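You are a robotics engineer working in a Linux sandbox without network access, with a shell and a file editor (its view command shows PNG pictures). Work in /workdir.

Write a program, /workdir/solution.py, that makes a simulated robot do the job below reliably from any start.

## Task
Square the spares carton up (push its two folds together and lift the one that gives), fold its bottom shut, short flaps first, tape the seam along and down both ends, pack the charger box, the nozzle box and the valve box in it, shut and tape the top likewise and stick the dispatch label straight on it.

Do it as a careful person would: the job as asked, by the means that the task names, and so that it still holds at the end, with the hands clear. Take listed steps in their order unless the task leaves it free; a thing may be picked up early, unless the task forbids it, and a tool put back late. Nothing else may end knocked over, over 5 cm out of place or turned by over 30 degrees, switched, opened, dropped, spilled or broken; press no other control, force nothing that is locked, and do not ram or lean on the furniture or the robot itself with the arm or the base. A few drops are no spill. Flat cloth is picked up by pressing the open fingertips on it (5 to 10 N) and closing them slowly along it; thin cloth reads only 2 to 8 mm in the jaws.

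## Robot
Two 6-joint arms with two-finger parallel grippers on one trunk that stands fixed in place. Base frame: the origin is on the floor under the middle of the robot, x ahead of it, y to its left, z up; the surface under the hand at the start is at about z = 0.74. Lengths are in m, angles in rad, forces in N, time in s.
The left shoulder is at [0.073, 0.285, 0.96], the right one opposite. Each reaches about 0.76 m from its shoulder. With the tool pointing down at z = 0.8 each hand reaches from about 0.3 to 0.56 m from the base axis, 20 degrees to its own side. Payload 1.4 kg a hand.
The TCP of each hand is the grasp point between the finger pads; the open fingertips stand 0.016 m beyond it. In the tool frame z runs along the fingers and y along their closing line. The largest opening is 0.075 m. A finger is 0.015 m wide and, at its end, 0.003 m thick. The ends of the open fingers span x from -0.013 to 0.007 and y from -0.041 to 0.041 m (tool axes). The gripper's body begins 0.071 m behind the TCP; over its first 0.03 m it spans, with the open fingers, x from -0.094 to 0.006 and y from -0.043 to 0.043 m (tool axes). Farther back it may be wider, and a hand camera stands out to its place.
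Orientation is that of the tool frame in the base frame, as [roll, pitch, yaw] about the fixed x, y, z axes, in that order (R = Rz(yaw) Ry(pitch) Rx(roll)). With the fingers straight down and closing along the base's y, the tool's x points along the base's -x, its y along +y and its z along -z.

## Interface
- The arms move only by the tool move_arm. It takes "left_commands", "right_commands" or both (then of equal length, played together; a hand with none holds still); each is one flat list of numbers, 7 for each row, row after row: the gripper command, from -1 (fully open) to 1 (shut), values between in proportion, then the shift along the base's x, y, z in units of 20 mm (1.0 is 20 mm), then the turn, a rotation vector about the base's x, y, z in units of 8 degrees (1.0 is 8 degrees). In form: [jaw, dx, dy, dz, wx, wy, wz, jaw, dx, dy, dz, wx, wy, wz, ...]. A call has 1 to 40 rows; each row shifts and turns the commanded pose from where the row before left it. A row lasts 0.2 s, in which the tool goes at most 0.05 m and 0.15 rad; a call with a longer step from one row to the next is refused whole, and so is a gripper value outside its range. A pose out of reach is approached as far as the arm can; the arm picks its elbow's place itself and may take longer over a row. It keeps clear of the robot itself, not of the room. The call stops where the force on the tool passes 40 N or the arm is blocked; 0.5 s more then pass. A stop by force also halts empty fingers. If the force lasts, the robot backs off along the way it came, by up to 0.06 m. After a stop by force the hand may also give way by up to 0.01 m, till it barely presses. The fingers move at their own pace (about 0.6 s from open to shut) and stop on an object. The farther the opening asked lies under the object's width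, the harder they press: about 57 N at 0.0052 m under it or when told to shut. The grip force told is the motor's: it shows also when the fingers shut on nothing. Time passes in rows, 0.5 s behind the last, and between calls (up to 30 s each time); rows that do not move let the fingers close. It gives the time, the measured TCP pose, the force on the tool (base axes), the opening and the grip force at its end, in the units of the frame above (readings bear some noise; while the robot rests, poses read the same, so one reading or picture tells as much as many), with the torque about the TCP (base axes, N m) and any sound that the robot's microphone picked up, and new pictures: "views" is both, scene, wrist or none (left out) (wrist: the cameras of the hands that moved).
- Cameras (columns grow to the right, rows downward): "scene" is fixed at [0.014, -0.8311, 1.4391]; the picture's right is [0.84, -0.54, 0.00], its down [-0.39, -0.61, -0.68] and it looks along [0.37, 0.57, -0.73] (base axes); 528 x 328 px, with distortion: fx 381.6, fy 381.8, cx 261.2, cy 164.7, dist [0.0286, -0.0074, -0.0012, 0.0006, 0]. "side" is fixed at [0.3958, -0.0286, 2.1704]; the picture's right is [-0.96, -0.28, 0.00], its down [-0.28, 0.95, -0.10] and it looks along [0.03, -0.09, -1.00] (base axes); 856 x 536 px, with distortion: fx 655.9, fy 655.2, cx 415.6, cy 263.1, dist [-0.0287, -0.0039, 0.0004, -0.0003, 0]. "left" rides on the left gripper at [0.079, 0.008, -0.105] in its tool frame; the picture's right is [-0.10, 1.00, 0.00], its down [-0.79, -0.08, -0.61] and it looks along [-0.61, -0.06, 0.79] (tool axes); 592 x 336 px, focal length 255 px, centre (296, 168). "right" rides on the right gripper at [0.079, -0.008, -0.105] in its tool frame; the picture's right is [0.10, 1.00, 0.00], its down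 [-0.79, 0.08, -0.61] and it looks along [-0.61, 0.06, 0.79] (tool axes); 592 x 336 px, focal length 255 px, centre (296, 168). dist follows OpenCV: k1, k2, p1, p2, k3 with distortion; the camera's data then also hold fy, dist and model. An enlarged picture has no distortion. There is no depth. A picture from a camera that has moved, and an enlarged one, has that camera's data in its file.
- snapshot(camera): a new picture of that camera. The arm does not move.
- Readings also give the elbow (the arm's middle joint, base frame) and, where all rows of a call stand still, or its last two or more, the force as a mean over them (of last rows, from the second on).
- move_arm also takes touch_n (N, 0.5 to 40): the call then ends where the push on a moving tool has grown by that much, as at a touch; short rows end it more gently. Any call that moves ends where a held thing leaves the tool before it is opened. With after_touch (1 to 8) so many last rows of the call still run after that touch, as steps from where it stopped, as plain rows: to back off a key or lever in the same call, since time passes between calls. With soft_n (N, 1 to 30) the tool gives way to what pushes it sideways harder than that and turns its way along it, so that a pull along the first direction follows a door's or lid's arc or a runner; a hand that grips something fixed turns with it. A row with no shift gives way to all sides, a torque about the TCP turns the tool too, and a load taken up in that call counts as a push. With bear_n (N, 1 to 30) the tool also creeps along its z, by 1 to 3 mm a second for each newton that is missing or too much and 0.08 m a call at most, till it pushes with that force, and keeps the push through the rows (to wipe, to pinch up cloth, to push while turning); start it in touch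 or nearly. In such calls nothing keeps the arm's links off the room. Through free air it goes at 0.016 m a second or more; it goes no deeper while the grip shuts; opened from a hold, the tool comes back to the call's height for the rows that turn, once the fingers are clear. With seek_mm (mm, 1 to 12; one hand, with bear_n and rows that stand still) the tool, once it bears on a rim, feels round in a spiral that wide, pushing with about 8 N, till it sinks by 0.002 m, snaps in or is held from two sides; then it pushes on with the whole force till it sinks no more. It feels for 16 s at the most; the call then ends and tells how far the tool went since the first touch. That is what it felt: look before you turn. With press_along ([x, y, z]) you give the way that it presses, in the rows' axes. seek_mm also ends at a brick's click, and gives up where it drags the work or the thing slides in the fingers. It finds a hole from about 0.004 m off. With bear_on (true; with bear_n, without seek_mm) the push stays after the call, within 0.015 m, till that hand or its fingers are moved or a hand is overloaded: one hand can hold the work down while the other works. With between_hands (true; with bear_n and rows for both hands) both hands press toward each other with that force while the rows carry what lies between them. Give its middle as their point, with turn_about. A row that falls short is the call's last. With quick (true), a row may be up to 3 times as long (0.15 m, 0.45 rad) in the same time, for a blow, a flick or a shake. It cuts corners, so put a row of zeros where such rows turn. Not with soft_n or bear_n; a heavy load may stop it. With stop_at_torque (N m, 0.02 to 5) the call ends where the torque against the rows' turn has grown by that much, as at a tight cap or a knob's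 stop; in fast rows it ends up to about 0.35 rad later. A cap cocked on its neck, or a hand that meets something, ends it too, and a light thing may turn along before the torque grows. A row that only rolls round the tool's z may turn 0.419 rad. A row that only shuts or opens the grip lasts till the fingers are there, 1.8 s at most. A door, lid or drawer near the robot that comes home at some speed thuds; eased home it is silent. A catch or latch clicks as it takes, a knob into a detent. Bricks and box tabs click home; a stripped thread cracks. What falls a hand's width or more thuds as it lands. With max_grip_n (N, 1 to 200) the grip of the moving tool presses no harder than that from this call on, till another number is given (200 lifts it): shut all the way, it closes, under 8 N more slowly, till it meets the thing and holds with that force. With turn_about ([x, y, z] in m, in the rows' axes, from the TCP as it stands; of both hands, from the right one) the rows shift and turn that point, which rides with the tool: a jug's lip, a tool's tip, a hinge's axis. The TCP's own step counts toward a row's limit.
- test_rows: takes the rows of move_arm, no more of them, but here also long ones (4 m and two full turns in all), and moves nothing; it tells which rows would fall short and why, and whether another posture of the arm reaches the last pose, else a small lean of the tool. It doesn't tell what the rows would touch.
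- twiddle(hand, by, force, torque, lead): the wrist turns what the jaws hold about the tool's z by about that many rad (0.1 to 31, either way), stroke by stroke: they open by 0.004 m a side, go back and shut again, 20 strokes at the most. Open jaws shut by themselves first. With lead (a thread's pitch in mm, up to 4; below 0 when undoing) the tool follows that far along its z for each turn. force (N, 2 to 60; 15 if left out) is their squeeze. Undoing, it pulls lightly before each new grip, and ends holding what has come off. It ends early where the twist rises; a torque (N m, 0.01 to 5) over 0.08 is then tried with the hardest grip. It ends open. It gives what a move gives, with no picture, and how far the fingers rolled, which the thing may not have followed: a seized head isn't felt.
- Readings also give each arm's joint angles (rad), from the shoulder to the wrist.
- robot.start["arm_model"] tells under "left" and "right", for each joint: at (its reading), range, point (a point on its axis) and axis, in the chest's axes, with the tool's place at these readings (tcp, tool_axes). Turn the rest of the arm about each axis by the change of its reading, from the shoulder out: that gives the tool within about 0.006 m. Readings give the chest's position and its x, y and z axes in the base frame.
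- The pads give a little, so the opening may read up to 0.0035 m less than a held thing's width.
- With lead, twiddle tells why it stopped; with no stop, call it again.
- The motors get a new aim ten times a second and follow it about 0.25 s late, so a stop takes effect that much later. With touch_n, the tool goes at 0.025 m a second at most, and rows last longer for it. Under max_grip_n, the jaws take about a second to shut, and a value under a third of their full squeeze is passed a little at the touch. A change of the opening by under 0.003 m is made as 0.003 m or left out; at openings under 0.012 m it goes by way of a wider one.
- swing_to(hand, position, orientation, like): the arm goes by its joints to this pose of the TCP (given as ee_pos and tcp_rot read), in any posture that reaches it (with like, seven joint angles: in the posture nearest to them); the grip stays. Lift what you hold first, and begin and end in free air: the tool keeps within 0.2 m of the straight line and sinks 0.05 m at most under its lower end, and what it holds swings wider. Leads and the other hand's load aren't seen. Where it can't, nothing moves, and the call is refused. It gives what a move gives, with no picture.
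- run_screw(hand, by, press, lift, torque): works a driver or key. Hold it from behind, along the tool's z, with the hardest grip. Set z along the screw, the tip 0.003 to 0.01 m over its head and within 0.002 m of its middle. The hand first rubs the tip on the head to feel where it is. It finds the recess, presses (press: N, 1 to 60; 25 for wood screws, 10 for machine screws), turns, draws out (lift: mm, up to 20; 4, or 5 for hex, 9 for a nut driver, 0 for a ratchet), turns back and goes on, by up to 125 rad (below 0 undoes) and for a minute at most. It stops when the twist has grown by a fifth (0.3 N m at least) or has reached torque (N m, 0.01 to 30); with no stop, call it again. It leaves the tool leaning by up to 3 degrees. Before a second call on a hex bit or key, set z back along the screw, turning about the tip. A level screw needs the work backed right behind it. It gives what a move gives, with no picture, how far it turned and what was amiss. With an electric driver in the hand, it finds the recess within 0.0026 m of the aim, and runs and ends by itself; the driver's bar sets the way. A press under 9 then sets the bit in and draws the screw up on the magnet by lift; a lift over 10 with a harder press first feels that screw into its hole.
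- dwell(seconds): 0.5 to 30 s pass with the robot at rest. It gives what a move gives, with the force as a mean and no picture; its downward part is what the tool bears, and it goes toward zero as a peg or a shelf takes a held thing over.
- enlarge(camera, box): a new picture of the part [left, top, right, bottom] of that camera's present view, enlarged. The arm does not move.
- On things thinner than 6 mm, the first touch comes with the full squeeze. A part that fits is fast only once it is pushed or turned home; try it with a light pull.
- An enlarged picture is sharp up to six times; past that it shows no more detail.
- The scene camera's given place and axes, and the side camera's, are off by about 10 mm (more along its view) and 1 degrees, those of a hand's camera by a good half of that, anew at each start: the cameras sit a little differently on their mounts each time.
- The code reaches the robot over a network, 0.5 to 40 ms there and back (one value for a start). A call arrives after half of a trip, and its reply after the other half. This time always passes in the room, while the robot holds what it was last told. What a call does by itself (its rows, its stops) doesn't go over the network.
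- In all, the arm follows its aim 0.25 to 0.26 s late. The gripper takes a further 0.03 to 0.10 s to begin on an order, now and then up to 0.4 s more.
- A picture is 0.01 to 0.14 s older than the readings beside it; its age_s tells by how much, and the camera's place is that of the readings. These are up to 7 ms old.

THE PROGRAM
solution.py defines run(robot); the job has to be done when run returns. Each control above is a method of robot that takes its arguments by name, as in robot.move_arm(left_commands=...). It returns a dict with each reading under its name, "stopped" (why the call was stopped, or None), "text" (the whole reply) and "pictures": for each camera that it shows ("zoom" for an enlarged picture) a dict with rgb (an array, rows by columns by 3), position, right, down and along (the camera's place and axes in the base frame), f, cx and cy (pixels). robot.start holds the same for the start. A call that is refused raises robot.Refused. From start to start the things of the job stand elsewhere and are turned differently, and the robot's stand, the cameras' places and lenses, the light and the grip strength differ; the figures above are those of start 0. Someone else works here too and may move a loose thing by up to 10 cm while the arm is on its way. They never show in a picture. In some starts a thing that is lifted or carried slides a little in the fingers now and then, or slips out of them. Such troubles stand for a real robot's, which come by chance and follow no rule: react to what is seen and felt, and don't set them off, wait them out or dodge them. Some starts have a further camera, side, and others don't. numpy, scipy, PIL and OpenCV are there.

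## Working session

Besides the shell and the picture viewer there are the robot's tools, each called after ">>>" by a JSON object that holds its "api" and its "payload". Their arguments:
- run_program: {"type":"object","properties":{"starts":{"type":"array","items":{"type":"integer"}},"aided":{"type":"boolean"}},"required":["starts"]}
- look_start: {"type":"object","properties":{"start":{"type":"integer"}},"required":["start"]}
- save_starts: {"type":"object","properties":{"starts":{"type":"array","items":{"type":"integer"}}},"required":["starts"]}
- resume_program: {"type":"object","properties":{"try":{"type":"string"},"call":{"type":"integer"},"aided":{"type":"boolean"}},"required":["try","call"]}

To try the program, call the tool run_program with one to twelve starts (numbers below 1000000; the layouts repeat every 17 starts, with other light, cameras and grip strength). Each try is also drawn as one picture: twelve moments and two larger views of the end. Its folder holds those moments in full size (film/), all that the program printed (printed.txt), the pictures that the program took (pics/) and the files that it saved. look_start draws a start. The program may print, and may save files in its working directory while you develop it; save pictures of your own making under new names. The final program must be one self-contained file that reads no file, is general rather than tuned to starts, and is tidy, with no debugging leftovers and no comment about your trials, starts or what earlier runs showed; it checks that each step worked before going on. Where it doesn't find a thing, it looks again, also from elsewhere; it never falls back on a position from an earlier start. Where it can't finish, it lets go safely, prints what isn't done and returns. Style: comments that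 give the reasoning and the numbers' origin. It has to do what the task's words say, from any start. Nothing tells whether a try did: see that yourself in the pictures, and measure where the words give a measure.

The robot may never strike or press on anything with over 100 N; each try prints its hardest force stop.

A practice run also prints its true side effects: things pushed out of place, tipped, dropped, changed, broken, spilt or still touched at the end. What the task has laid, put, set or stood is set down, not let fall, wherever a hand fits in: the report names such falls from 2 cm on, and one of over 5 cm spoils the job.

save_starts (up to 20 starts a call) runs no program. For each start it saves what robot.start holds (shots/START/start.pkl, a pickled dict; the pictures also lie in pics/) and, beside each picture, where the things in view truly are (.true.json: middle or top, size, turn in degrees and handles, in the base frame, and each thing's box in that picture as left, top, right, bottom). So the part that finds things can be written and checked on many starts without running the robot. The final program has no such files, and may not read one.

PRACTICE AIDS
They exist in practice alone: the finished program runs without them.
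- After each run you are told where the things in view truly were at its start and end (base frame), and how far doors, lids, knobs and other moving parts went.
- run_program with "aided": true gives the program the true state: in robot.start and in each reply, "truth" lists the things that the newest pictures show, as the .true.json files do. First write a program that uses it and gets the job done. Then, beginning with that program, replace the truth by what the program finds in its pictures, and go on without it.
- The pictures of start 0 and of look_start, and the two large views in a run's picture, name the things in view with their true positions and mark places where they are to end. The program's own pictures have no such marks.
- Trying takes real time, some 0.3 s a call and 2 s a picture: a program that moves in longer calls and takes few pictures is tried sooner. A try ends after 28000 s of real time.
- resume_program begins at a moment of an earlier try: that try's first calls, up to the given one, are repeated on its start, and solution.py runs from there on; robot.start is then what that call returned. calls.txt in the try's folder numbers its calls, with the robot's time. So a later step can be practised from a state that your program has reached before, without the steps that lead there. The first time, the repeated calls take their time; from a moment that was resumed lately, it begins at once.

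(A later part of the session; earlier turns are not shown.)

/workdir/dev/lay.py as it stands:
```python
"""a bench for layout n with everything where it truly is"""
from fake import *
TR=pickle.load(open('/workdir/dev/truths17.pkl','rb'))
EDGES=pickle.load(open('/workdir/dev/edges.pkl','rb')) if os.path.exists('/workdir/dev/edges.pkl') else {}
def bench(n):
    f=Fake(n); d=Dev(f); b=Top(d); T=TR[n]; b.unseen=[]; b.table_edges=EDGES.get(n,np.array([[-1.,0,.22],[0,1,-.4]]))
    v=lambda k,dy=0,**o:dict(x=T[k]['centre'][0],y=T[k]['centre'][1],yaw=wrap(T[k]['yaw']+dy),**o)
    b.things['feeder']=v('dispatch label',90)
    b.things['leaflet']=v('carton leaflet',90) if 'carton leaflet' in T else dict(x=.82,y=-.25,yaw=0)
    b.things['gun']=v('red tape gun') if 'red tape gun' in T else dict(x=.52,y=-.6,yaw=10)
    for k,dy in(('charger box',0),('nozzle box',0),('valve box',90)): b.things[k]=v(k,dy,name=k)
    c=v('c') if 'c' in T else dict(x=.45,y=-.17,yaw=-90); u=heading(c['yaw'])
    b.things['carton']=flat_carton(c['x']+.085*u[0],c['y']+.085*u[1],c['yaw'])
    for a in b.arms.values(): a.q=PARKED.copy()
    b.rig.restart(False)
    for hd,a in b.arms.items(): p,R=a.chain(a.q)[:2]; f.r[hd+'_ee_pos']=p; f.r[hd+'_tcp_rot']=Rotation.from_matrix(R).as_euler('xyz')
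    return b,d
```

>>> {"api": "resume_program", "payload": {"try": "093_start29", "call": 606, "aided": true}}

```text
start 29: the program ran to its end; ended at 1112 s after 144 calls; force stops 0; side effects: none; picture: runs/095_start29/film.png
truly, at the start (base frame, m): spares carton middle [0.416, -0.243, 0.742], turned -1.0 degrees; charger box middle [0.33, 0.023, 0.76], turned -151.0 degrees; spares carton inside top [0.416, -0.288, 0.828], turned -1.0 degrees; nozzle box middle [0.572, 0.191, 0.756], turned 147.0 degrees; valve box middle [0.483, -0.001, 0.758], turned 110.0 degrees; dispatch label middle [0.589, -0.006, 0.815], turned -79.0 degrees; spares carton left wall middle [0.381, -0.243, 0.749], turned to 2.0 degrees (shut 90.0, open 0.0); spares carton left bottom flap middle [0.38, -0.333, 0.749], turned to 0.0 degrees (shut 90.0, open 0.0); spares carton left top flap middle [0.382, -0.153, 0.749], turned to 0.0 degrees (shut 90.0, open 0.0); spares carton front bottom flap middle [0.415, -0.337, 0.742], turned to 0.0 degrees (shut 90.0, open 0.0); spares carton front top flap middle [0.417, -0.149, 0.742], turned to 0.0 degrees (shut 90.0, open 0.0); spares carton back wall middle [0.586, -0.245, 0.752], turned to 178.0 degrees (shut 90.0, open 0.0); spares carton back bottom flap middle [0.585, -0.339, 0.752], turned to 0.0 degrees (shut 90.0, open 0.0); spares carton back top flap middle [0.587, -0.151, 0.752], turned to 0.0 degrees (shut 90.0, open 0.0); spares carton right top flap middle [0.622, -0.155, 0.745], turned to -0.0 degrees (shut 90.0, open 0.0)
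truly, at the end (base frame, m): spares carton middle [0.342, -0.212, 0.876], turned -61.0 degrees; charger box middle [0.33, 0.023, 0.76], turned -151.0 degrees; spares carton inside top [0.418, -0.17, 0.921], turned -61.0 degrees; nozzle box middle [0.572, 0.191, 0.756], turned 147.0 degrees; valve box middle [0.485, 0.001, 0.758], turned 111.0 degrees; dispatch label middle [0.589, -0.006, 0.815], turned -79.0 degrees; spares carton back bottom flap middle [0.459, -0.154, 0.927], turned to 90.2 degrees (shut 90.0, open 0.0); spares carton right bottom flap middle [0.46, -0.24, 0.923], turned to 90.0 degrees (shut 90.0, open 0.0); spares carton left bottom flap middle [0.38, -0.104, 0.92], turned to 94.6 degrees (shut 90.0, open 0.0); spares carton front bottom flap middle [0.38, -0.191, 0.927], turned to 90.2 degrees (shut 90.0, open 0.0); spares carton back wall middle [0.497, -0.133, 0.876], turned to 92.3 degrees (shut 90.0, open 0.0); spares carton right wall middle [0.479, -0.279, 0.876], turned to 87.7 degrees (shut 90.0, open 0.0); spares carton left wall middle [0.36, -0.066, 0.876], turned to 87.7 degrees (shut 90.0, open 0.0); spares carton back top flap middle [0.497, -0.133, 0.783], turned to 0.5 degrees (shut 90.0, open 0.0); spares carton right top flap middle [0.479, -0.278, 0.787], turned to 0.3 degrees (shut 90.0, open 0.0); spares carton left top flap middle [0.36, -0.066, 0.787], turned to -0.1 degrees (shut 90.0, open 0.0)
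truly, parts that move: spares carton left wall turns from 90 (shut) to 0 (open) degrees: 2 at the start, 2 to 135 on the way, 87.7 at the end; spares carton left bottom flap turns from 90 (shut) to 0 (open) degrees: 0 at the start, -0.4 to 159.3 on the way, 94.6 at the end; spares carton left top flap turns from 90 (shut) to 0 (open) degrees: 0 at the start, -0.1 to 0 on the way, -0.1 at the end; spares carton front bottom flap turns from 90 (shut) to 0 (open) degrees: 0 at the start, -5.3 to 90.3 on the way, 90.2 at the end; spares carton front top flap turns from 90 (shut) to 0 (open) degrees: 0 at the start, -1.3 to 3.9 on the way, 1.4 at the end; spares carton back wall turns from 90 (shut) to 0 (open) degrees: 178 at the start, 45 to 178 on the way, 92.3 at the end; spares carton back bottom flap turns from 90 (shut) to 0 (open) degrees: 0 at the start, -27.6 to 90.3 on the way, 90.2 at the end; spares carton back top flap turns from 90 (shut) to 0 (open) degrees: 0 at the start, 0 to 3.4 on the way, 0.5 at the end
```

```bash
cd /workdir; cut -c1-210 runs/095_start29/log.txt
```

```text
[616 886s] see_carton carton left end 92 right end 92 near 92 far 92 x 0.468 y -0.268 yaw -50 shear 88 (0.84 297) | sh 88 b 95,90,90,90 t -0,-,1.2,1 wall(0.405,-0.323,0.876) yaw -50 tilt 90
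[630 903s] see_carton carton left end 92 right end 92 near 92 far 92 x 0.469 y -0.268 yaw -50 shear 87 (0.73 609) | sh 88 b 95,90,90,90 t -0,-,1.2,1 wall(0.405,-0.323,0.876) yaw -50 tilt 90
[640 927s] see_carton carton left end 92 right end 92 near 92 far 92 x 0.522 y -0.244 yaw -31 shear 87 (0.71 264) | sh 88 b 95,90,90,90 t -0,-,0,1.8 wall(0.478,-0.316,0.876) yaw -31 tilt 90
[654 943s] see_carton carton left end 92 right end 92 near 92 far 92 x 0.522 y -0.242 yaw -31 shear 87 (0.58 584) | sh 88 b 95,90,90,90 t -0,-,0,1.8 wall(0.478,-0.316,0.876) yaw -31 tilt 90
[664 969s] see_carton carton left end 92 right end 92 near 92 far 92 x 0.530 y -0.221 yaw -38 shear 87 (0.68 245) | sh 88 b 95,90,90,90 t -0,-,0,2.1 wall(0.478,-0.287,0.876) yaw -37 tilt 90
[678 990s] see_carton carton left end 92 right end 92 near 92 far 92 x 0.529 y -0.219 yaw -38 shear 88 (0.65 611) | sh 88 b 95,90,90,90 t -0,-,0,2.1 wall(0.478,-0.287,0.876) yaw -37 tilt 90
[688 1015s] see_carton carton left end 92 right end 92 near 92 far 92 x 0.515 y -0.229 yaw -33 shear 87 (0.71 296) | sh 88 b 95,90,90,90 t -0,-,1.8,0 wall(0.470,-0.300,0.876) yaw -33 tilt 90
[702 1030s] see_carton carton left end 92 right end 92 near 92 far 92 x 0.515 y -0.228 yaw -33 shear 88 (0.61 617) | sh 88 b 95,90,90,90 t -0,-,1.8,- wall(0.470,-0.300,0.876) yaw -33 tilt 90
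[712 1051s] see_carton carton left end 92 right end 92 near 92 far 92 x 0.524 y -0.227 yaw -36 shear 87 (0.72 276) | sh 88 b 95,90,90,90 t -0,-,1.6,0 wall(0.475,-0.296,0.876) yaw -36 tilt 90
[726 1066s] see_carton carton left end 92 right end 92 near 92 far 92 x 0.525 y -0.226 yaw -36 shear 88 (0.61 609) | sh 88 b 95,90,90,90 t -0,-,1.6,0 wall(0.475,-0.296,0.876) yaw -36 tilt 90
[726 1066s] DISPLACED
[736 1090s] see_carton carton left end 92 right end 92 near 92 far 92 x 0.415 y -0.170 yaw -60 shear 88 (0.83 252) | sh 88 b 95,90,90,90 t -,0,1.4,0 wall(0.342,-0.212,0.876) yaw -61 tilt 90
[750 1112s] see_carton carton left end 92 right end 92 near 92 far 92 x 0.415 y -0.170 yaw -61 shear 88 (0.72 580) | sh 88 b 95,90,90,90 t -0,0,-,0 wall(0.342,-0.212,0.876) yaw -61 tilt 90
[750 1112s] BACK {'left end': 92.0, 'right end': 92.0, 'near': 92.0, 'far': 92.0, 'x': 0.4, 'y': -0.2, 'yaw': -62, 'shear': 87.97262946831155, 'lying': False, 'sealed': False}
```

```bash
cd /workdir; dev/W - 6; python dev/full.py 0 4 2>&1 | tail -5
```

```text
    box nozzle box right [ 0.06 40.    1.   16.    8.  ] (0, 12) -0.29
    relay 0.395 0.005 -10 (0, 0) 0.553
    box valve box right [ 0.042 32.     1.     4.     0.   ] (180, 0) -5.365
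    relay 0.395 0.04 -10 (180, 0) 1
    shifting -0.08 [0.423 0.    0.906] 1 1.0
```

>>> {"api": "run_program", "payload": {"starts": [38,36,50,42,24,23], "aided": true}}

```text
start 38: the program ran to its end; ended at 1541 s after 1141 calls; force stops 0; side effects: none; picture: runs/096_start38/film.png
truly, at the start (base frame, m): spares carton middle [0.528, -0.142, 0.742], turned -99.0 degrees; charger box middle [0.402, 0.14, 0.76], turned -97.0 degrees; spares carton inside top [0.484, -0.135, 0.828], turned -99.0 degrees; nozzle box middle [0.519, 0.137, 0.756], turned -25.0 degrees; valve box middle [0.545, 0.242, 0.758], turned 143.0 degrees; dispatch label middle [0.63, 0.07, 0.815], turned -90.0 degrees; spares carton left bottom flap middle [0.445, -0.093, 0.749], turned to 0.0 degrees (shut 90.0, open 0.0); spares carton front bottom flap middle [0.436, -0.127, 0.742], turned to 0.0 degrees (shut 90.0, open 0.0); spares carton back bottom flap middle [0.408, -0.294, 0.752], turned to 0.0 degrees (shut 90.0, open 0.0); spares carton right bottom flap middle [0.407, -0.33, 0.745], turned to -0.0 degrees (shut 90.0, open 0.0); spares carton left wall middle [0.534, -0.107, 0.749], turned to 2.0 degrees (shut 90.0, open 0.0); spares carton back wall middle [0.501, -0.309, 0.752], turned to 178.0 degrees (shut 90.0, open 0.0); label feeder middle [0.656, 0.07, 0.777], turned -90.0 degrees
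truly, at the end (base frame, m): spares carton middle [0.497, -0.172, 0.792], turned -62.0 degrees; dispatch label middle [0.463, -0.199, 0.845], turned -152.0 degrees; spares carton back top flap middle [0.383, -0.236, 0.843], turned to 90.2 degrees (shut 90.0, open 0.0); spares carton back wall middle [0.345, -0.256, 0.792], turned to 90.8 degrees (shut 90.0, open 0.0); spares carton left top flap middle [0.384, -0.145, 0.833], turned to 97.6 degrees (shut 90.0, open 0.0); spares carton right top flap middle [0.458, -0.284, 0.839], turned to 89.9 degrees (shut 90.0, open 0.0); spares carton front top flap middle [0.459, -0.193, 0.843], turned to 90.2 degrees (shut 90.0, open 0.0); spares carton left wall middle [0.364, -0.107, 0.792], turned to 89.2 degrees (shut 90.0, open 0.0); spares carton right wall middle [0.479, -0.322, 0.792], turned to 89.2 degrees (shut 90.0, open 0.0)
truly, parts that move: spares carton left bottom flap turns from 90 (shut) to 0 (open) degrees: 0 at the start, 0 to 154.8 on the way, 89.7 at the end; spares carton front bottom flap turns from 90 (shut) to 0 (open) degrees: 0 at the start, -5 to 90.3 on the way, 90 at the end; spares carton back bottom flap turns from 90 (shut) to 0 (open) degrees: 0 at the start, -15.5 to 90.3 on the way, 90 at the end; spares carton right bottom flap turns from 90 (shut) to 0 (open) degrees: -0 at the start, -0 to 153.6 on the way, 89.7 at the end; spares carton left wall turns from 90 (shut) to 0 (open) degrees: 2 at the start, 2 to 135 on the way, 89.2 at the end; spares carton back wall turns from 90 (shut) to 0 (open) degrees: 178 at the start, 45 to 178 on the way, 90.8 at the end; spares carton back top flap turns from 90 (shut) to 0 (open) degrees: 0 at the start, -4.2 to 90.3 on the way, 90.2 at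 the end; spares carton front top flap turns from 90 (shut) to 0 (open) degrees: 0 at the start, -6.9 to 90.3 on the way, 90.2 at the end

start 36: the program ran to its end; ended at 2008 s after 1445 calls; force stops 4, the hardest at 43 N; side effects: none; picture: runs/096_start36/film.png
truly, at the start (base frame, m): spares carton middle [0.395, -0.185, 0.742], turned -90.0 degrees; charger box middle [0.471, 0.163, 0.76], turned 59.0 degrees; spares carton inside top [0.35, -0.185, 0.828], turned -90.0 degrees; nozzle box middle [0.304, 0.056, 0.756], turned 134.0 degrees; valve box middle [0.292, 0.18, 0.758], turned 37.0 degrees; dispatch label middle [0.53, 0.02, 0.815], turned -90.0 degrees; spares carton front bottom flap middle [0.301, -0.185, 0.742], turned to 0.0 degrees (shut 90.0, open 0.0); spares carton left bottom flap middle [0.305, -0.15, 0.749], turned to 0.0 degrees (shut 90.0, open 0.0); spares carton left wall middle [0.395, -0.15, 0.749], turned to 2.0 degrees (shut 90.0, open 0.0); spares carton back bottom flap middle [0.301, -0.355, 0.752], turned to 0.0 degrees (shut 90.0, open 0.0); spares carton back wall middle [0.395, -0.355, 0.752], turned to 178.0 degrees (shut 90.0, open 0.0); spares carton left top flap middle [0.485, -0.15, 0.749], turned to 0.0 degrees (shut 90.0, open 0.0); spares carton front top flap middle [0.489, -0.185, 0.742], turned to 0.0 degrees (shut 90.0, open 0.0); spares carton back top flap middle [0.489, -0.355, 0.752], turned to 0.0 degrees (shut 90.0, open 0.0); label feeder middle [0.556, 0.02, 0.777], turned -90.0 degrees
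truly, at the end (base frame, m): spares carton middle [0.485, -0.187, 0.792], turned -66.0 degrees; dispatch label middle [0.53, 0.02, 0.815], turned -90.0 degrees; spares carton back top flap middle [0.367, -0.242, 0.843], turned to 90.3 degrees (shut 90.0, open 0.0); spares carton back wall middle [0.327, -0.259, 0.792], turned to 90.6 degrees (shut 90.0, open 0.0); spares carton right top flap middle [0.438, -0.295, 0.839], turned to 90.0 degrees (shut 90.0, open 0.0); spares carton left top flap middle [0.375, -0.151, 0.834], turned to 96.4 degrees (shut 90.0, open 0.0); spares carton front top flap middle [0.446, -0.205, 0.843], turned to 90.3 degrees (shut 90.0, open 0.0); spares carton right wall middle [0.456, -0.334, 0.792], turned to 89.4 degrees (shut 90.0, open 0.0); spares carton left wall middle [0.357, -0.112, 0.792], turned to 89.4 degrees (shut 90.0, open 0.0)
truly, parts that move: spares carton front bottom flap turns from 90 (shut) to 0 (open) degrees: 0 at the start, -7 to 90.4 on the way, 90 at the end; spares carton left bottom flap turns from 90 (shut) to 0 (open) degrees: 0 at the start, -1.3 to 162.6 on the way, 93.7 at the end; spares carton left wall turns from 90 (shut) to 0 (open) degrees: 2 at the start, 2 to 135 on the way, 89.4 at the end; spares carton back bottom flap turns from 90 (shut) to 0 (open) degrees: 0 at the start, -26.7 to 90.3 on the way, 90 at the end; spares carton back wall turns from 90 (shut) to 0 (open) degrees: 178 at the start, 45 to 178 on the way, 90.6 at the end; spares carton left top flap turns from 90 (shut) to 0 (open) degrees: 0 at the start, 0 to 163.1 on the way, 96.4 at the end; spares carton front top flap turns from 90 (shut) to 0 (open) degrees: 0 at the start, -9.8 to 90.3 on the way, 90.3 at the end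; spares carton back top flap turns from 90 (shut) to 0 (open) degrees: 0 at the start, -5.8 to 90.3 on the way, 90.3 at the end
square: a move was stopped: stopped in row 5 (left hand): the force on the tool passed its limit at 41 N (the readings are from after the stop); the commanded pose is now the measured one
square: a move was stopped: stopped in row 4 (left hand): the force on the tool passed its limit at 43 N (the readings are from after the stop); the commanded pose is now the measured one
square: a move was stopped: stopped in row 5 (left hand): the force on the tool passed its limit at 40 N (the readings are from after the stop); the commanded pose is now the measured one
pack_box: the valve box was moved
seal: the roller is off its way
seal: an arm fell short
seal: an arm fell short

start 50: the program ran to its end; ended at 1211 s after 869 calls; force stops 0; side effects: none; picture: runs/096_start50/film.png
truly, at the start (base frame, m): spares carton middle [0.443, -0.134, 0.742], turned -79.0 degrees; charger box middle [0.685, 0.214, 0.76], turned 179.0 degrees; spares carton inside top [0.4, -0.142, 0.828], turned -79.0 degrees; nozzle box middle [0.485, 0.296, 0.756], turned 49.0 degrees; valve box middle [0.428, 0.122, 0.758], turned -2.0 degrees; dispatch label middle [0.629, 0.089, 0.815], turned -82.0 degrees; spares carton left bottom flap middle [0.348, -0.117, 0.749], turned to 0.0 degrees (shut 90.0, open 0.0); spares carton front bottom flap middle [0.351, -0.152, 0.742], turned to 0.0 degrees (shut 90.0, open 0.0); spares carton left wall middle [0.436, -0.099, 0.749], turned to 2.0 degrees (shut 90.0, open 0.0); spares carton left top flap middle [0.525, -0.082, 0.749], turned to 0.0 degrees (shut 90.0, open 0.0); spares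 carton back bottom flap middle [0.385, -0.319, 0.752], turned to 0.0 degrees (shut 90.0, open 0.0); spares carton front top flap middle [0.535, -0.115, 0.742], turned to 0.0 degrees (shut 90.0, open 0.0); spares carton back wall middle [0.477, -0.3, 0.752], turned to 178.0 degrees (shut 90.0, open 0.0); spares carton right bottom flap middle [0.395, -0.352, 0.745], turned to -0.0 degrees (shut 90.0, open 0.0); spares carton right wall middle [0.484, -0.335, 0.745], turned to 2.0 degrees (shut 90.0, open 0.0)
truly, at the end (base frame, m): spares carton middle [0.406, -0.276, 0.876], turned -44.0 degrees; charger box middle [0.685, 0.214, 0.76], turned 179.0 degrees; spares carton inside top [0.467, -0.214, 0.921], turned -44.0 degrees; nozzle box middle [0.485, 0.296, 0.756], turned 49.0 degrees; valve box middle [0.428, 0.122, 0.758], turned -2.0 degrees; dispatch label middle [0.629, 0.089, 0.815], turned -82.0 degrees; spares carton front bottom flap middle [0.436, -0.245, 0.927], turned to 90.4 degrees (shut 90.0, open 0.0); spares carton left bottom flap middle [0.411, -0.161, 0.916], turned to 99.1 degrees (shut 90.0, open 0.0); spares carton left wall middle [0.382, -0.13, 0.876], turned to 88.1 degrees (shut 90.0, open 0.0); spares carton front top flap middle [0.406, -0.276, 0.783], turned to -0.2 degrees (shut 90.0, open 0.0); spares carton back bottom flap middle [0.501, -0.187, 0.927], turned to 90.3 degrees (shut 90.0, open 0.0); spares carton right bottom flap middle [0.526, -0.27, 0.922], turned to 91.7 degrees (shut 90.0, open 0.0); spares carton left top flap middle [0.382, -0.131, 0.787], turned to 1.1 degrees (shut 90.0, open 0.0); spares carton right wall middle [0.556, -0.301, 0.876], turned to 88.1 degrees (shut 90.0, open 0.0); spares carton back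 wall middle [0.531, -0.156, 0.876], turned to 91.9 degrees (shut 90.0, open 0.0)
truly, parts that move: spares carton left bottom flap turns from 90 (shut) to 0 (open) degrees: 0 at the start, -2.2 to 164.7 on the way, 99.1 at the end; spares carton front bottom flap turns from 90 (shut) to 0 (open) degrees: 0 at the start, -7.4 to 90.4 on the way, 90.4 at the end; spares carton left wall turns from 90 (shut) to 0 (open) degrees: 2 at the start, 2 to 135 on the way, 88.1 at the end; spares carton left top flap turns from 90 (shut) to 0 (open) degrees: 0 at the start, 0 to 1.4 on the way, 1.1 at the end; spares carton back bottom flap turns from 90 (shut) to 0 (open) degrees: 0 at the start, -15.9 to 90.3 on the way, 90.3 at the end; spares carton front top flap turns from 90 (shut) to 0 (open) degrees: 0 at the start, -0.3 to 3.7 on the way, -0.2 at the end; spares carton back wall turns from 90 (shut) to 0 (open) degrees: 178 at the start, 45 to 178 on the way, 91.9 at the end; spares carton right bottom flap turns from 90 (shut) to 0 (open) degrees: -0 at the start, -0.1 to 152.6 on the way, 91.7 at the end
lay_down: there is no room to turn the carton over
lay_down: there is no room to turn the carton over
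lay_down: there is no room to turn the carton over
lay_down: there is no room to turn the carton over
lay_down: there is no room to turn the carton over
lay_down: there is no room to turn the carton over

start 42: the program ran to its end; ended at 1651 s after 1016 calls; force stops 0; side effects: spares valves was dropped, not set down; valve box was let fall 7 cm into its place; picture: runs/096_start42/film.png
truly, at the start (base frame, m): spares carton middle [0.292, -0.15, 0.742], turned -64.0 degrees; charger box middle [0.525, 0.242, 0.76], turned -161.0 degrees; spares carton inside top [0.252, -0.17, 0.828], turned -64.0 degrees; nozzle box middle [0.248, 0.149, 0.756], turned 68.0 degrees; valve box middle [0.347, 0.23, 0.758], turned 90.0 degrees; dispatch label middle [0.381, 0.084, 0.815], turned -86.0 degrees; spares carton left wall middle [0.277, -0.119, 0.749], turned to 2.0 degrees (shut 90.0, open 0.0); spares carton left top flap middle [0.358, -0.08, 0.749], turned to 0.0 degrees (shut 90.0, open 0.0); spares carton front top flap middle [0.377, -0.11, 0.742], turned to 0.0 degrees (shut 90.0, open 0.0); label feeder middle [0.407, 0.086, 0.777], turned -86.0 degrees; spares carton left bottom flap middle [0.196, -0.158, 0.749], turned to 0.0 degrees (shut 90.0, open 0.0); spares carton front bottom flap middle [0.208, -0.191, 0.742], turned to 0.0 degrees (shut 90.0, open 0.0); spares carton back wall middle [0.366, -0.303, 0.752], turned to 178.0 degrees (shut 90.0, open 0.0); spares carton back top flap middle [0.45, -0.263, 0.752], turned to 0.0 degrees (shut 90.0, open 0.0); spares carton back bottom flap middle [0.281, -0.344, 0.752], turned to 0.0 degrees (shut 90.0, open 0.0); spares carton right bottom flap middle [0.3, -0.374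, 0.745], turned to -0.0 degrees (shut 90.0, open 0.0)
truly, at the end (base frame, m): spares carton middle [0.431, -0.18, 0.792], turned -64.0 degrees; charger box middle [0.339, -0.27, 0.767], turned 121.0 degrees; spares carton inside top [0.353, -0.217, 0.748], turned -64.0 degrees; nozzle box middle [0.403, -0.234, 0.763], turned -66.0 degrees; valve box middle [0.439, 0.096, 0.833], turned 67.0 degrees; dispatch label middle [0.381, 0.084, 0.815], turned -86.0 degrees; spares carton back top flap middle [0.278, -0.26, 0.886], turned to 0.6 degrees (shut 90.0, open 0.0); spares carton back wall middle [0.277, -0.261, 0.792], turned to 92.2 degrees (shut 90.0, open 0.0); spares carton right top flap middle [0.408, -0.331, 0.882], turned to -1.5 degrees (shut 90.0, open 0.0); spares carton left top flap middle [0.301, -0.11, 0.882], turned to -0.0 degrees (shut 90.0, open 0.0); spares carton back bottom flap middle [0.316, -0.242, 0.742], turned to 90.2 degrees (shut 90.0, open 0.0); spares carton right wall middle [0.407, -0.33, 0.792], turned to 87.8 degrees (shut 90.0, open 0.0); spares carton front top flap middle [0.432, -0.179, 0.886], turned to -1.9 degrees (shut 90.0, open 0.0); spares carton left wall middle [0.301, -0.11, 0.792], turned to 87.8 degrees (shut 90.0, open 0.0); spares carton right bottom flap middle [0.387, -0.292, 0.746], turned to 90.0 degrees (shut 90.0, open 0.0); spares carton left bottom flap middle [0.321, -0.148, 0.75], turned to 96.0 degrees (shut 90.0, open 0.0)
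truly, parts that move: spares carton left wall turns from 90 (shut) to 0 (open) degrees: 2 at the start, 2 to 135 on the way, 87.8 at the end; spares carton left top flap turns from 90 (shut) to 0 (open) degrees: 0 at the start, 0 to 0 on the way, -0 at the end; spares carton front top flap turns from 90 (shut) to 0 (open) degrees: 0 at the start, -10.1 to 4.3 on the way, -1.9 at the end; spares carton left bottom flap turns from 90 (shut) to 0 (open) degrees: 0 at the start, -0.3 to 166.1 on the way, 96 at the end; spares carton front bottom flap turns from 90 (shut) to 0 (open) degrees: 0 at the start, -7 to 90.5 on the way, 90.2 at the end; spares carton back wall turns from 90 (shut) to 0 (open) degrees: 178 at the start, 45 to 178 on the way, 92.2 at the end; spares carton back top flap turns from 90 (shut) to 0 (open) degrees: 0 at the start, 0 to 3.3 on the way, 0.6 at the end; spares carton back bottom flap turns from 90 (shut) to 0 (open) degrees: 0 at the start, -28.1 to 90.3 on the way, 90.2 at the end
stand_up: an arm fell short
pack_box: a move was stopped: stopped in row 10 (right hand): the held thing left the tool; the commanded pose is now the measured one
pack_box: the valve box was missed
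pack_box: the valve box was missed
pack_box: a move was stopped: stopped in row 1 (left hand): the held thing left the tool; the commanded pose is now the measured one
pack_box: a move was stopped: stopped in row 1 (left hand): the held thing left the tool; the commanded pose is now the measured one
pack_box: the valve box was missed

start 24: the program ran to its end; ended at 2007 s after 1364 calls; force stops 1, the hardest at 40 N; side effects: none; picture: runs/096_start24/film.png
truly, at the start (base frame, m): spares carton middle [0.356, -0.132, 0.742], turned -76.0 degrees; charger box middle [0.205, 0.171, 0.76], turned -97.0 degrees; spares carton inside top [0.312, -0.143, 0.828], turned -76.0 degrees; nozzle box middle [0.425, 0.226, 0.756], turned -19.0 degrees; valve box middle [0.565, 0.156, 0.758], turned 74.0 degrees; dispatch label middle [0.364, 0.084, 0.815], turned -92.0 degrees; spares carton left bottom flap middle [0.26, -0.12, 0.749], turned to 0.0 degrees (shut 90.0, open 0.0); spares carton left wall middle [0.347, -0.098, 0.749], turned to 2.0 degrees (shut 90.0, open 0.0); spares carton front bottom flap middle [0.265, -0.155, 0.742], turned to 0.0 degrees (shut 90.0, open 0.0); spares carton left top flap middle [0.434, -0.076, 0.749], turned to 0.0 degrees (shut 90.0, open 0.0); spares carton front top flap middle [0.447, -0.109, 0.742], turned to 0.0 degrees (shut 90.0, open 0.0); label feeder middle [0.39, 0.084, 0.777], turned -92.0 degrees; spares carton back wall middle [0.398, -0.296, 0.752], turned to 178.0 degrees (shut 90.0, open 0.0); spares carton back bottom flap middle [0.307, -0.32, 0.752], turned to 0.0 degrees (shut 90.0, open 0.0); spares carton back top flap middle [0.488, -0.273, 0.752], turned to 0.0 degrees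 (shut 90.0, open 0.0); spares carton right top flap middle [0.493, -0.308, 0.745], turned to -0.0 degrees (shut 90.0, open 0.0)
truly, at the end (base frame, m): spares carton middle [0.454, -0.17, 0.792], turned -64.0 degrees; dispatch label middle [0.419, -0.192, 0.845], turned -154.0 degrees; spares carton back top flap middle [0.337, -0.229, 0.843], turned to 90.2 degrees (shut 90.0, open 0.0); spares carton back wall middle [0.298, -0.247, 0.792], turned to 90.7 degrees (shut 90.0, open 0.0); spares carton right top flap middle [0.41, -0.28, 0.839], turned to 90.0 degrees (shut 90.0, open 0.0); spares carton left top flap middle [0.342, -0.138, 0.835], turned to 95.0 degrees (shut 90.0, open 0.0); spares carton front top flap middle [0.415, -0.189, 0.843], turned to 90.2 degrees (shut 90.0, open 0.0); spares carton right wall middle [0.429, -0.319, 0.792], turned to 89.3 degrees (shut 90.0, open 0.0); spares carton left wall middle [0.323, -0.099, 0.792], turned to 89.3 degrees (shut 90.0, open 0.0); label feeder middle [0.39, 0.084, 0.777], turned -91.0 degrees; red tape gun middle [0.354, -0.623, 0.769], turned 23.0 degrees
truly, parts that move: spares carton left bottom flap turns from 90 (shut) to 0 (open) degrees: 0 at the start, 0 to 153.5 on the way, 89.7 at the end; spares carton left wall turns from 90 (shut) to 0 (open) degrees: 2 at the start, 2 to 135 on the way, 89.3 at the end; spares carton front bottom flap turns from 90 (shut) to 0 (open) degrees: 0 at the start, -5.1 to 90.3 on the way, 90 at the end; spares carton left top flap turns from 90 (shut) to 0 (open) degrees: 0 at the start, 0 to 162.8 on the way, 95 at the end; spares carton front top flap turns from 90 (shut) to 0 (open) degrees: 0 at the start, -16.1 to 90.3 on the way, 90.2 at the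 end; spares carton back wall turns from 90 (shut) to 0 (open) degrees: 178 at the start, 45 to 178 on the way, 90.7 at the end; spares carton back bottom flap turns from 90 (shut) to 0 (open) degrees: 0 at the start, -27.8 to 90.4 on the way, 90 at the end; spares carton back top flap turns from 90 (shut) to 0 (open) degrees: 0 at the start, -5 to 90.3 on the way, 90.2 at the end
seal: the roller is off its way
put_back: no free way for the right arm
take_stock: no free way for the right arm
put_back: no free way for the right arm
put_back: a move was stopped: stopped in row 1 (right hand): the force on the tool passed its limit at 40 N (the readings are from after the stop); the commanded pose is now the measured one
pack_box: the charger box was missed

start 23: the program ran to its end; ended at 1970 s after 1322 calls; force stops 0; side effects: none; picture: runs/096_start23/film.png
truly, at the start (base frame, m): spares carton middle [0.507, -0.231, 0.742], turned -94.0 degrees; charger box middle [0.357, 0.078, 0.76], turned 63.0 degrees; spares carton inside top [0.463, -0.228, 0.828], turned -94.0 degrees; nozzle box middle [0.484, -0.009, 0.756], turned 44.0 degrees; valve box middle [0.469, 0.169, 0.758], turned 58.0 degrees; dispatch label middle [0.58, -0.03, 0.815], turned -90.0 degrees; spares carton left bottom flap middle [0.42, -0.19, 0.749], turned to 0.0 degrees (shut 90.0, open 0.0); spares carton front bottom flap middle [0.414, -0.225, 0.742], turned to 0.0 degrees (shut 90.0, open 0.0); spares carton left wall middle [0.509, -0.196, 0.749], turned to 2.0 degrees (shut 90.0, open 0.0); spares carton back bottom flap middle [0.403, -0.394, 0.752], turned to 0.0 degrees (shut 90.0, open 0.0); spares carton back wall middle [0.496, -0.4,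 0.752], turned to 178.0 degrees (shut 90.0, open 0.0); spares carton left top flap middle [0.599, -0.201, 0.749], turned to 0.0 degrees (shut 90.0, open 0.0); spares carton front top flap middle [0.601, -0.237, 0.742], turned to 0.0 degrees (shut 90.0, open 0.0); spares carton back top flap middle [0.59, -0.406, 0.752], turned to 0.0 degrees (shut 90.0, open 0.0); label feeder middle [0.606, -0.03, 0.777], turned -90.0 degrees
truly, at the end (base frame, m): spares carton middle [0.467, -0.163, 0.792], turned -63.0 degrees; dispatch label middle [0.349, -0.227, 0.845], turned -153.0 degrees; spares carton back top flap middle [0.352, -0.225, 0.843], turned to 90.2 degrees (shut 90.0, open 0.0); spares carton back wall middle [0.314, -0.245, 0.792], turned to 90.8 degrees (shut 90.0, open 0.0); spares carton right top flap middle [0.426, -0.274, 0.839], turned to 89.9 degrees (shut 90.0, open 0.0); spares carton left top flap middle [0.355, -0.134, 0.837], turned to 93.3 degrees (shut 90.0, open 0.0); spares carton front top flap middle [0.429, -0.183, 0.843], turned to 90.2 degrees (shut 90.0, open 0.0); spares carton right wall middle [0.447, -0.313, 0.792], turned to 89.2 degrees (shut 90.0, open 0.0); spares carton left wall middle [0.335, -0.096, 0.792], turned to 89.2 degrees (shut 90.0, open 0.0); spares carton front bottom flap middle [0.429, -0.183, 0.742], turned to 90.0 degrees (shut 90.0, open 0.0)
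truly, parts that move: spares carton left bottom flap turns from 90 (shut) to 0 (open) degrees: 0 at the start, 0 to 163.9 on the way, 92.7 at the end; spares carton front bottom flap turns from 90 (shut) to 0 (open) degrees: 0 at the start, -5.1 to 90.4 on the way, 90 at the end; spares carton left wall turns from 90 (shut) to 0 (open) degrees: 2 at the start, 2 to 135 on the way, 89.2 at the end; spares carton back bottom flap turns from 90 (shut) to 0 (open) degrees: 0 at the start, -27 to 90.3 on the way, 90 at the end; spares carton back wall turns from 90 (shut) to 0 (open) degrees: 178 at the start, 45 to 178 on the way, 90.8 at the end; spares carton left top flap turns from 90 (shut) to 0 (open) degrees: 0 at the start, -1.4 to 154.9 on the way, 93.3 at the end; spares carton front top flap turns from 90 (shut) to 0 (open) degrees: 0 at the start, -11.3 to 90.3 on the way, 90.2 at the end; spares carton back top flap turns from 90 (shut) to 0 (open) degrees: 0 at the start, -4.6 to 90.3 on the way, 90.2 at the end
square: a move was stopped: stopped in row 12 (left hand): the arm was blocked (hand on something outside); the commanded pose is now the measured one
square: the tube did not stay open
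square: a move was stopped: stopped in row 12 (left hand): the arm was blocked (hand on something outside); the commanded pose is now the measured one
shut: a flap is stuck
```

```bash
cd /workdir; L=runs/096_start50/log.txt; n=$(grep -n "DONE shut" $L | head -1 | cut -d: -f1); tail -n +$n $L | cut -c1-200 | head -90
```

```text
[458 613s] DONE shut 0 |  |
[465 626s] refresh gun x 0.569 y -0.475 yaw 6 (0.76 167) | gun 12,9,2(0.76 167)
[465 626s] shift gun [-0.08  0.   40.  ] 1.0 |  |
[465 626s] shifting -0.08 [0.423 0.    0.906] 1 1.0 |  |
[469 631s] glance gun x 0.571 y -0.476 yaw 5 (0.77 173) | gun 13,9,1(0.77 173)
[483 648s] refresh gun x 0.497 y -0.470 yaw 48 (0.64 211) | gun 8,10,2(0.64 211)
[483 648s] plan hold 0/39 0/34 0/29 0.563 |  |
[487 655s] glance carton left end 95 right end 89 near 53 far 52 x 0.418 y -0.206 yaw -66 shear 88 (0.62 248) | sh 88 b 99,92,52,52 t 1.2,-,1.6,2.3 wall(0.336,-0.243,0.876) yaw -67 tilt 90
[490 658s]  . | sh 88 b 99,92,55,54 t 1.2,-,1.5,2.4 wall(0.336,-0.243,0.876) yaw -67 tilt 90 | l miss[-1  4 -4] felt[ 0  0 -1]
[492 660s]  . | sh 88 b 99,92,65,63 t 1.2,-,1.6,2.3 wall(0.336,-0.243,0.876) yaw -67 tilt 90 | l miss[-1  5 -5] felt[ 0 -1 -3]
[494 661s]  . | sh 88 b 99,92,75,75 t 1.2,-,1.6,2.3 wall(0.336,-0.243,0.876) yaw -67 tilt 90 | l miss[-1  7 -7] felt[ 0 -1 -4]
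[498 663s]  . | sh 88 b 99,92,84,84 t 1.2,-,1.6,2.3 wall(0.336,-0.243,0.876) yaw -67 tilt 90 | l miss[-2 10 -7] felt[ 0 -1 -5]
[500 664s]  . | sh 88 b 99,92,90,90 t 1.2,-,1.6,2.3 wall(0.336,-0.242,0.876) yaw -67 tilt 90 | l miss[-2 10 -4] felt[ 0 -1 -8]
[503 664s] glance carton left end 95 right end 89 near 92 far 90 x 0.418 y -0.210 yaw -65 shear 89 (0.58 187) | sh 88 b 99,92,90,90 t 1.2,-,1.6,2.3 wall(0.336,-0.242,0.876) yaw -67 tilt 90
[508 675s] glance gun x 0.495 y -0.470 yaw 48 (0.76 145) | gun 7,9,2(0.76 145)
[517 688s] held slid [ 1. -1. -4.] turned [-0. -1. -1.] (0.42 104) | vs truth [ 6.  7. -2.]
[518 691s] top [0.    0.    0.002] |  | l miss[-3 10 -4] felt[ 0 -1 -8] r miss[ 5 -4  2] felt[-1  0 -6]
[524 696s] held slid [ 1. -1. -4.] turned [-0. -1. -1.] (0.62 144) | vs truth [7. 8. 0.]
[527 699s]  . [ -0.136  -0.05  -12.      1.      0.   ] [-1.  3.  3.] [0. 0. 2.] 0 |  | l miss[-3  9 -5] felt[  1  -2 -10] r miss[3 0 3] felt[-1  1 -1]
[528 700s]    ['heard: rip']
[528 700s]  . [ -0.136  -0.05  -12.      6.5     0.   ] [2. 3. 3.] [2. 0. 2.] 0 |  | l miss[-2  9 -4] felt[  2  -5 -10] r miss[2 3 3] felt[-3  5 -1]
[529 702s]    ['heard: rip']
[530 702s]  . [-0.136 -0.03  -9.     6.5    0.   ] [ 1. -2.  1.] [ 8. -0.  2.] 1 |  | l miss[-4 12 -4] felt[  2  -5 -10] r miss[-2  0  1] felt[-2  6  0]
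[531 704s]  . [-0.136 -0.018 -5.     6.     0.   ] [ 2. -3. -4.] [9. 0. 2.] 0 |  | l miss[-5 14 -4] felt[  2  -5 -10] r miss[-4  0 -4] felt[-1  6  0]
[532 705s]  . [-0.136 -0.009 -2.     6.     0.   ] [ 1. -4. -4.] [10.  0.  2.] 0 |  | l miss[-5 14 -4] felt[  2  -5 -10] r miss[-4 -1 -3] felt[-1  6  0]
[533 706s]  . [-0.136 -0.009 -2.     0.5    0.   ] [-4. -4. -4.] [10.  0.  2.] 0 |  | l miss[-6 14 -4] felt[  1  -3 -10] r miss[-2 -5 -4] felt[1 2 0]
[534 707s]  . [-0.136  0.02   2.     0.     0.   ] [-2. -2.  2.] [10.  0.  2.] 0 |  | l miss[-3 10 -5] felt[  0  -2 -10]
[535 709s]  . [-0.114  0.02   5.     0.     0.   ] [ 1. -2.  0.] [10.  0.  2.] 0 |  | l miss[-3 10 -5] felt[  0  -2 -10]
[536 709s]    ['heard: rip']
[537 710s]  . [-0.114  0.012  5.     0.     1.   ] [-3.  4.  2.] [10.  0.  2.] 1 |  | l miss[-3 10 -5] felt[  1  -2 -10] r miss[ 6 -4  2] felt[-2  0  0]
[538 711s]  . [-0.114  0.012  8.     0.     7.5  ] [ 1. -1.  0.] [10.  0.  2.] 0 |  | l miss[-3 10 -5] felt[  1  -2 -10] r miss[ 0 -2  0] felt[ 0  0 -7]
[539 712s]    ['heard: rip']
[540 713s]  . [-0.09   0.012  8.     0.     7.5  ] [-3. -3. -0.] [10.  0.  2.] 1 |  | l miss[-3  9 -5] felt[  1  -2 -10] r miss[  2 -11   0] felt[ 2  2 -9]
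[541 714s]    ['heard: rip']
[541 714s]  . [-0.06   0.012  8.     0.     7.5  ] [ 0. -3. -0.] [10.  0.  1.] 0 |  | l miss[-3 10 -5] felt[  1  -2 -10] r miss[ 0 -9  0] felt[ 1  2 -8]
[542 716s]    ['heard: rip']
[542 716s]  . [-0.03   0.012  8.     0.     7.5  ] [ 2. -2. -0.] [10.  0.  1.] 0 |  | l miss[-3 10 -5] felt[  1  -2 -10] r miss[ 1 -6  0] felt[ 0  1 -7]
[543 716s] up | sh 88 b 99,92,90,90 t 1.1,-,2.1,1.5 wall(0.335,-0.243,0.876) yaw -67 tilt 90 | l miss[-3 10 -5] felt[  1  -2 -10] r miss[ 1 -6  0] felt[ 0  1 -7]
[543 716s] anchor (-0.095, 0.062) -33.0 0.518 |  | l miss[-3 10 -5] felt[  1  -2 -10] r miss[ 1 -6  0] felt[ 0  1 -7]
[545 727s] anchored | sh 88 b 99,92,90,90 t 1.1,-,2.4,1.3 wall(0.335,-0.243,0.876) yaw -67 tilt 90 | l miss[ 2  3 -3] felt[ 0 -1 -8] r miss[ 0 -5  0] felt[ 0  1 -7]
[546 728s]    ['heard: rip']
[548 730s]  . [-0.01   0.012 18.     0.     7.5  ] [-3. -4. -0.] [0. 0. 1.] 2 |  | l miss[ 1  3 -4] felt[  0  -2 -11] r miss[  1 -10   0] felt[ 0  1 -7]
[549 732s]    ['heard: rip']
[549 732s]  . [ 0.01   0.012 28.     0.     7.5  ] [4. 1. 1.] [0. 0. 2.] 0 |  | l miss[ 1  3 -4] felt[  0  -1 -11] r miss[ 2 -2  1] felt[ 1  0 -8]
[550 734s]    ['heard: rip']
[550 734s]  . [ 0.03   0.012 38.     0.     7.5  ] [ 3.  2. -0.] [0. 0. 2.] 0 |  | l miss[ 1  3 -4] felt[  0  -2 -11] r miss[ 3 -2  0] felt[-2  0 -6]
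[551 736s]    ['heard: rip']
[551 736s]  . [ 0.05   0.012 47.     0.     7.5  ] [ 2. -0. -1.] [0. 0. 1.] 0 |  | l miss[ 1  3 -4] felt[  0  -2 -11] r miss[ 2 -4 -1] felt[-2  0 -7]
[552 737s]    ['heard: rip']
[552 737s]  . [ 0.07   0.012 55.     0.     7.5  ] [ 3. -1. -0.] [0. 0. 1.] 0 |  | l miss[ 1  2 -4] felt[  0  -2 -11] r miss[ 0 -3  0] felt[ 0  0 -8]
[553 739s]    ['heard: rip']
[553 739s]  . [ 0.09   0.012 62.     0.     7.5  ] [ 3. -1. -1.] [0. 0. 0.] 0 |  | l miss[ 1  3 -4] felt[  0  -2 -11] r miss[ 0 -3 -1] felt[ 0  0 -8]
[554 740s]  . [ 0.104  0.012 66.     0.     7.5  ] [ 3. -2. -0.] [0. 0. 0.] 0 |  | l miss[ 1  3 -4] felt[  0  -2 -11] r miss[ 0 -4  0] felt[ 0  0 -7]
[555 741s]    ['heard: rip']
[556 742s]  . [ 0.114  0.012 68.     0.     7.5  ] [2. 0. 0.] [0. 0. 0.] 1 |  | l miss[ 1  3 -4] felt[  0  -2 -11] r miss[ 1 -1  0] felt[ 0  0 -8]
[557 743s]  . [ 0.114  0.012 68.     0.     0.5  ] [2. 2. 3.] [0. 0. 0.] 0 |  | l miss[ 1  2 -4] felt[  0  -2 -11] r miss[ 2 -1  3] felt[-1  0 -1]
[560 746s]  . [ 0.142  0.016 70.     0.     0.   ] [ 1. -1. -1.] [0. 0. 0.] 2 |  | l miss[ 1  2 -4] felt[  0  -1 -12]
[561 747s]  . [ 0.142 -0.008 70.     0.     0.   ] [-0. -2. -3.] [0. 0. 0.] 0 |  | l miss[ 1  3 -4] felt[  0  -2 -12]
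[562 748s]  . [ 0.136 -0.008 70.    -1.     0.   ] [ 3.  3. -1.] [0. 0. 0.] 0 |  | l miss[ 0  3 -4] felt[  0  -1 -12] r miss[2 4 7] felt[ 1 -2 -2]
[563 749s]    ['heard: rip']
[563 749s]  . [ 0.136 -0.008 70.    -6.5    0.   ] [ 1.  3. -1.] [1. 0. 0.] 0 |  | l miss[ 0  4 -4] felt[ -1   1 -12] r miss[2 2 8] felt[ 3 -7 -2]
[564 750s]    ['heard: rip']
[564 750s]  . [ 0.136 -0.03  67.    -6.5    0.   ] [ 0.  1. -3.] [2. 0. 0.] 0 |  | l miss[ 0  4 -4] felt[ -1   1 -12] r miss[1 1 5] felt[ 4 -6 -2]
[568 753s]  . [ 0.136 -0.057 64.    -6.5    0.   ] [-12. -14.   0.] [-20.   7.   0.] 3 |  | l miss[ 2  4 -4] felt[ -1   1 -12] r miss[ -8 -17   5] felt[ 7 -6 -2]
[569 755s]  . [ 0.136 -0.057 55.    -4.     0.   ] [-12. -11.   2.] [-20.   7.   0.] 0 |  | l miss[ 2  3 -4] felt[ -1   0 -12] r miss[ -5 -16   2] felt[ 5 -3 -1]
[570 756s]    ['heard: snap']
[570 756s]  . [ 0.136 -0.057 47.    -4.     0.   ] [-11. -11.   2.] [-20.   7.   0.] 0 |  | l miss[ 2  4 -4] felt[ -1   0 -12] r miss[ -5 -15   2] felt[ 6 -3 -3]
[573 760s] taped | sh 88 b 99,92,90,90 t 1.1,-,-,-1 wall(0.406,-0.276,0.876) yaw -44 tilt 90 |
[579 775s] held slid [ 1. -1. -3.] turned [ 0.  1. -2.] (0.67 173) | vs truth [ 7. 11.  4.]
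[591 788s] refresh gun x 0.497 y -0.469 yaw 46 (0.65 209) | gun 7,12,1(0.65 209)
[599 797s] is_taped carton left end 95 right end 89 near 92 far 90 x 0.470 y -0.210 yaw -44 shear 88 (0.80 692) | sh 88 b 99,92,90,90 t 1.1,-,-0,- wall(0.406,-0.276,0.876) yaw -44 tilt 90
[599 797s] tape 6 6 6 5 6 6 6 6 6 6 6 6 6 6 6 6 6 6 6 6 7 7 7 6 7 6 5 5 4 |  |
[599 797s] DONE seal 0 |  |
[599 797s] swing left -20.0 46.0 1.0 [ 0.48  -0.2    0.828] -74 1 |  |
[599 797s] swing right 120.0 30.0 -3.469 [ 0.48  -0.2    0.828] -74 1 |  |
[599 797s] trouble: there is no room to turn the carton over ['work:2936', 'attempt:2920', 'lay_down:2352', 'require:1106']
[601 804s] bent right 3 J4 ['attempt', 'get_clear']
[612 831s] see_carton carton left end 95 right end 89 near 92 far 90 x 0.471 y -0.210 yaw -44 shear 88 (0.80 422) | sh 88 b 99,92,90,90 t 1.1,-,-0,-1 wall(0.406,-0.276,0.876) yaw -44 tilt 90
[627 845s] see_carton carton left end 95 right end 89 near 92 far 90 x 0.471 y -0.210 yaw -43 shear 88 (0.63 633) | sh 88 b 99,92,90,90 t 1.1,-0,-0,- wall(0.406,-0.276,0.876) yaw -44 tilt 90
[634 855s] refresh charger box x 0.676 y 0.225 yaw -180 (0.83 205) | cha -9,11,1(0.83 205)
[634 855s] refresh nozzle box x 0.474 y 0.304 yaw -130 (0.88 144) | noz -11,8,1(0.88 144)
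[634 855s] refresh valve box x 0.418 y 0.130 yaw -91 (0.77 124) | val -9,7,1(0.77 124)
[640 861s] refresh gun x 0.498 y -0.469 yaw 46 (0.63 203) | gun 7,12,1(0.63 203)
[640 861s] RECOVERED
[640 861s] swing left -20.0 46.0 1.0 [ 0.48  -0.2    0.828] -74 1 |  |
[640 861s] swing right 120.0 38.0 -3.751 [ 0.48  -0.2    0.828] -74 1 |  |
[640 861s] trouble: there is no room to turn the carton over ['work:2936', 'attempt:2920', 'lay_down:2352', 'require:1106']
[653 892s] see_carton carton left end 95 right end 89 near 92 far 90 x 0.470 y -0.210 yaw -44 shear 88 (0.76 403) | sh 88 b 99,92,90,90 t 1.1,-,-0,-1 wall(0.406,-0.276,0.876) yaw -44 tilt 90
[667 905s] see_carton carton left end 95 right end 89 near 92 far 90 x 0.470 y -0.209 yaw -43 shear 88 (0.62 626) | sh 88 b 99,92,90,90 t 1.1,-0,-0,- wall(0.406,-0.276,0.876) yaw -44 tilt 90
[673 914s] refresh charger box x 0.675 y 0.225 yaw -180 (0.85 210) | cha -9,11,1(0.85 210)
```

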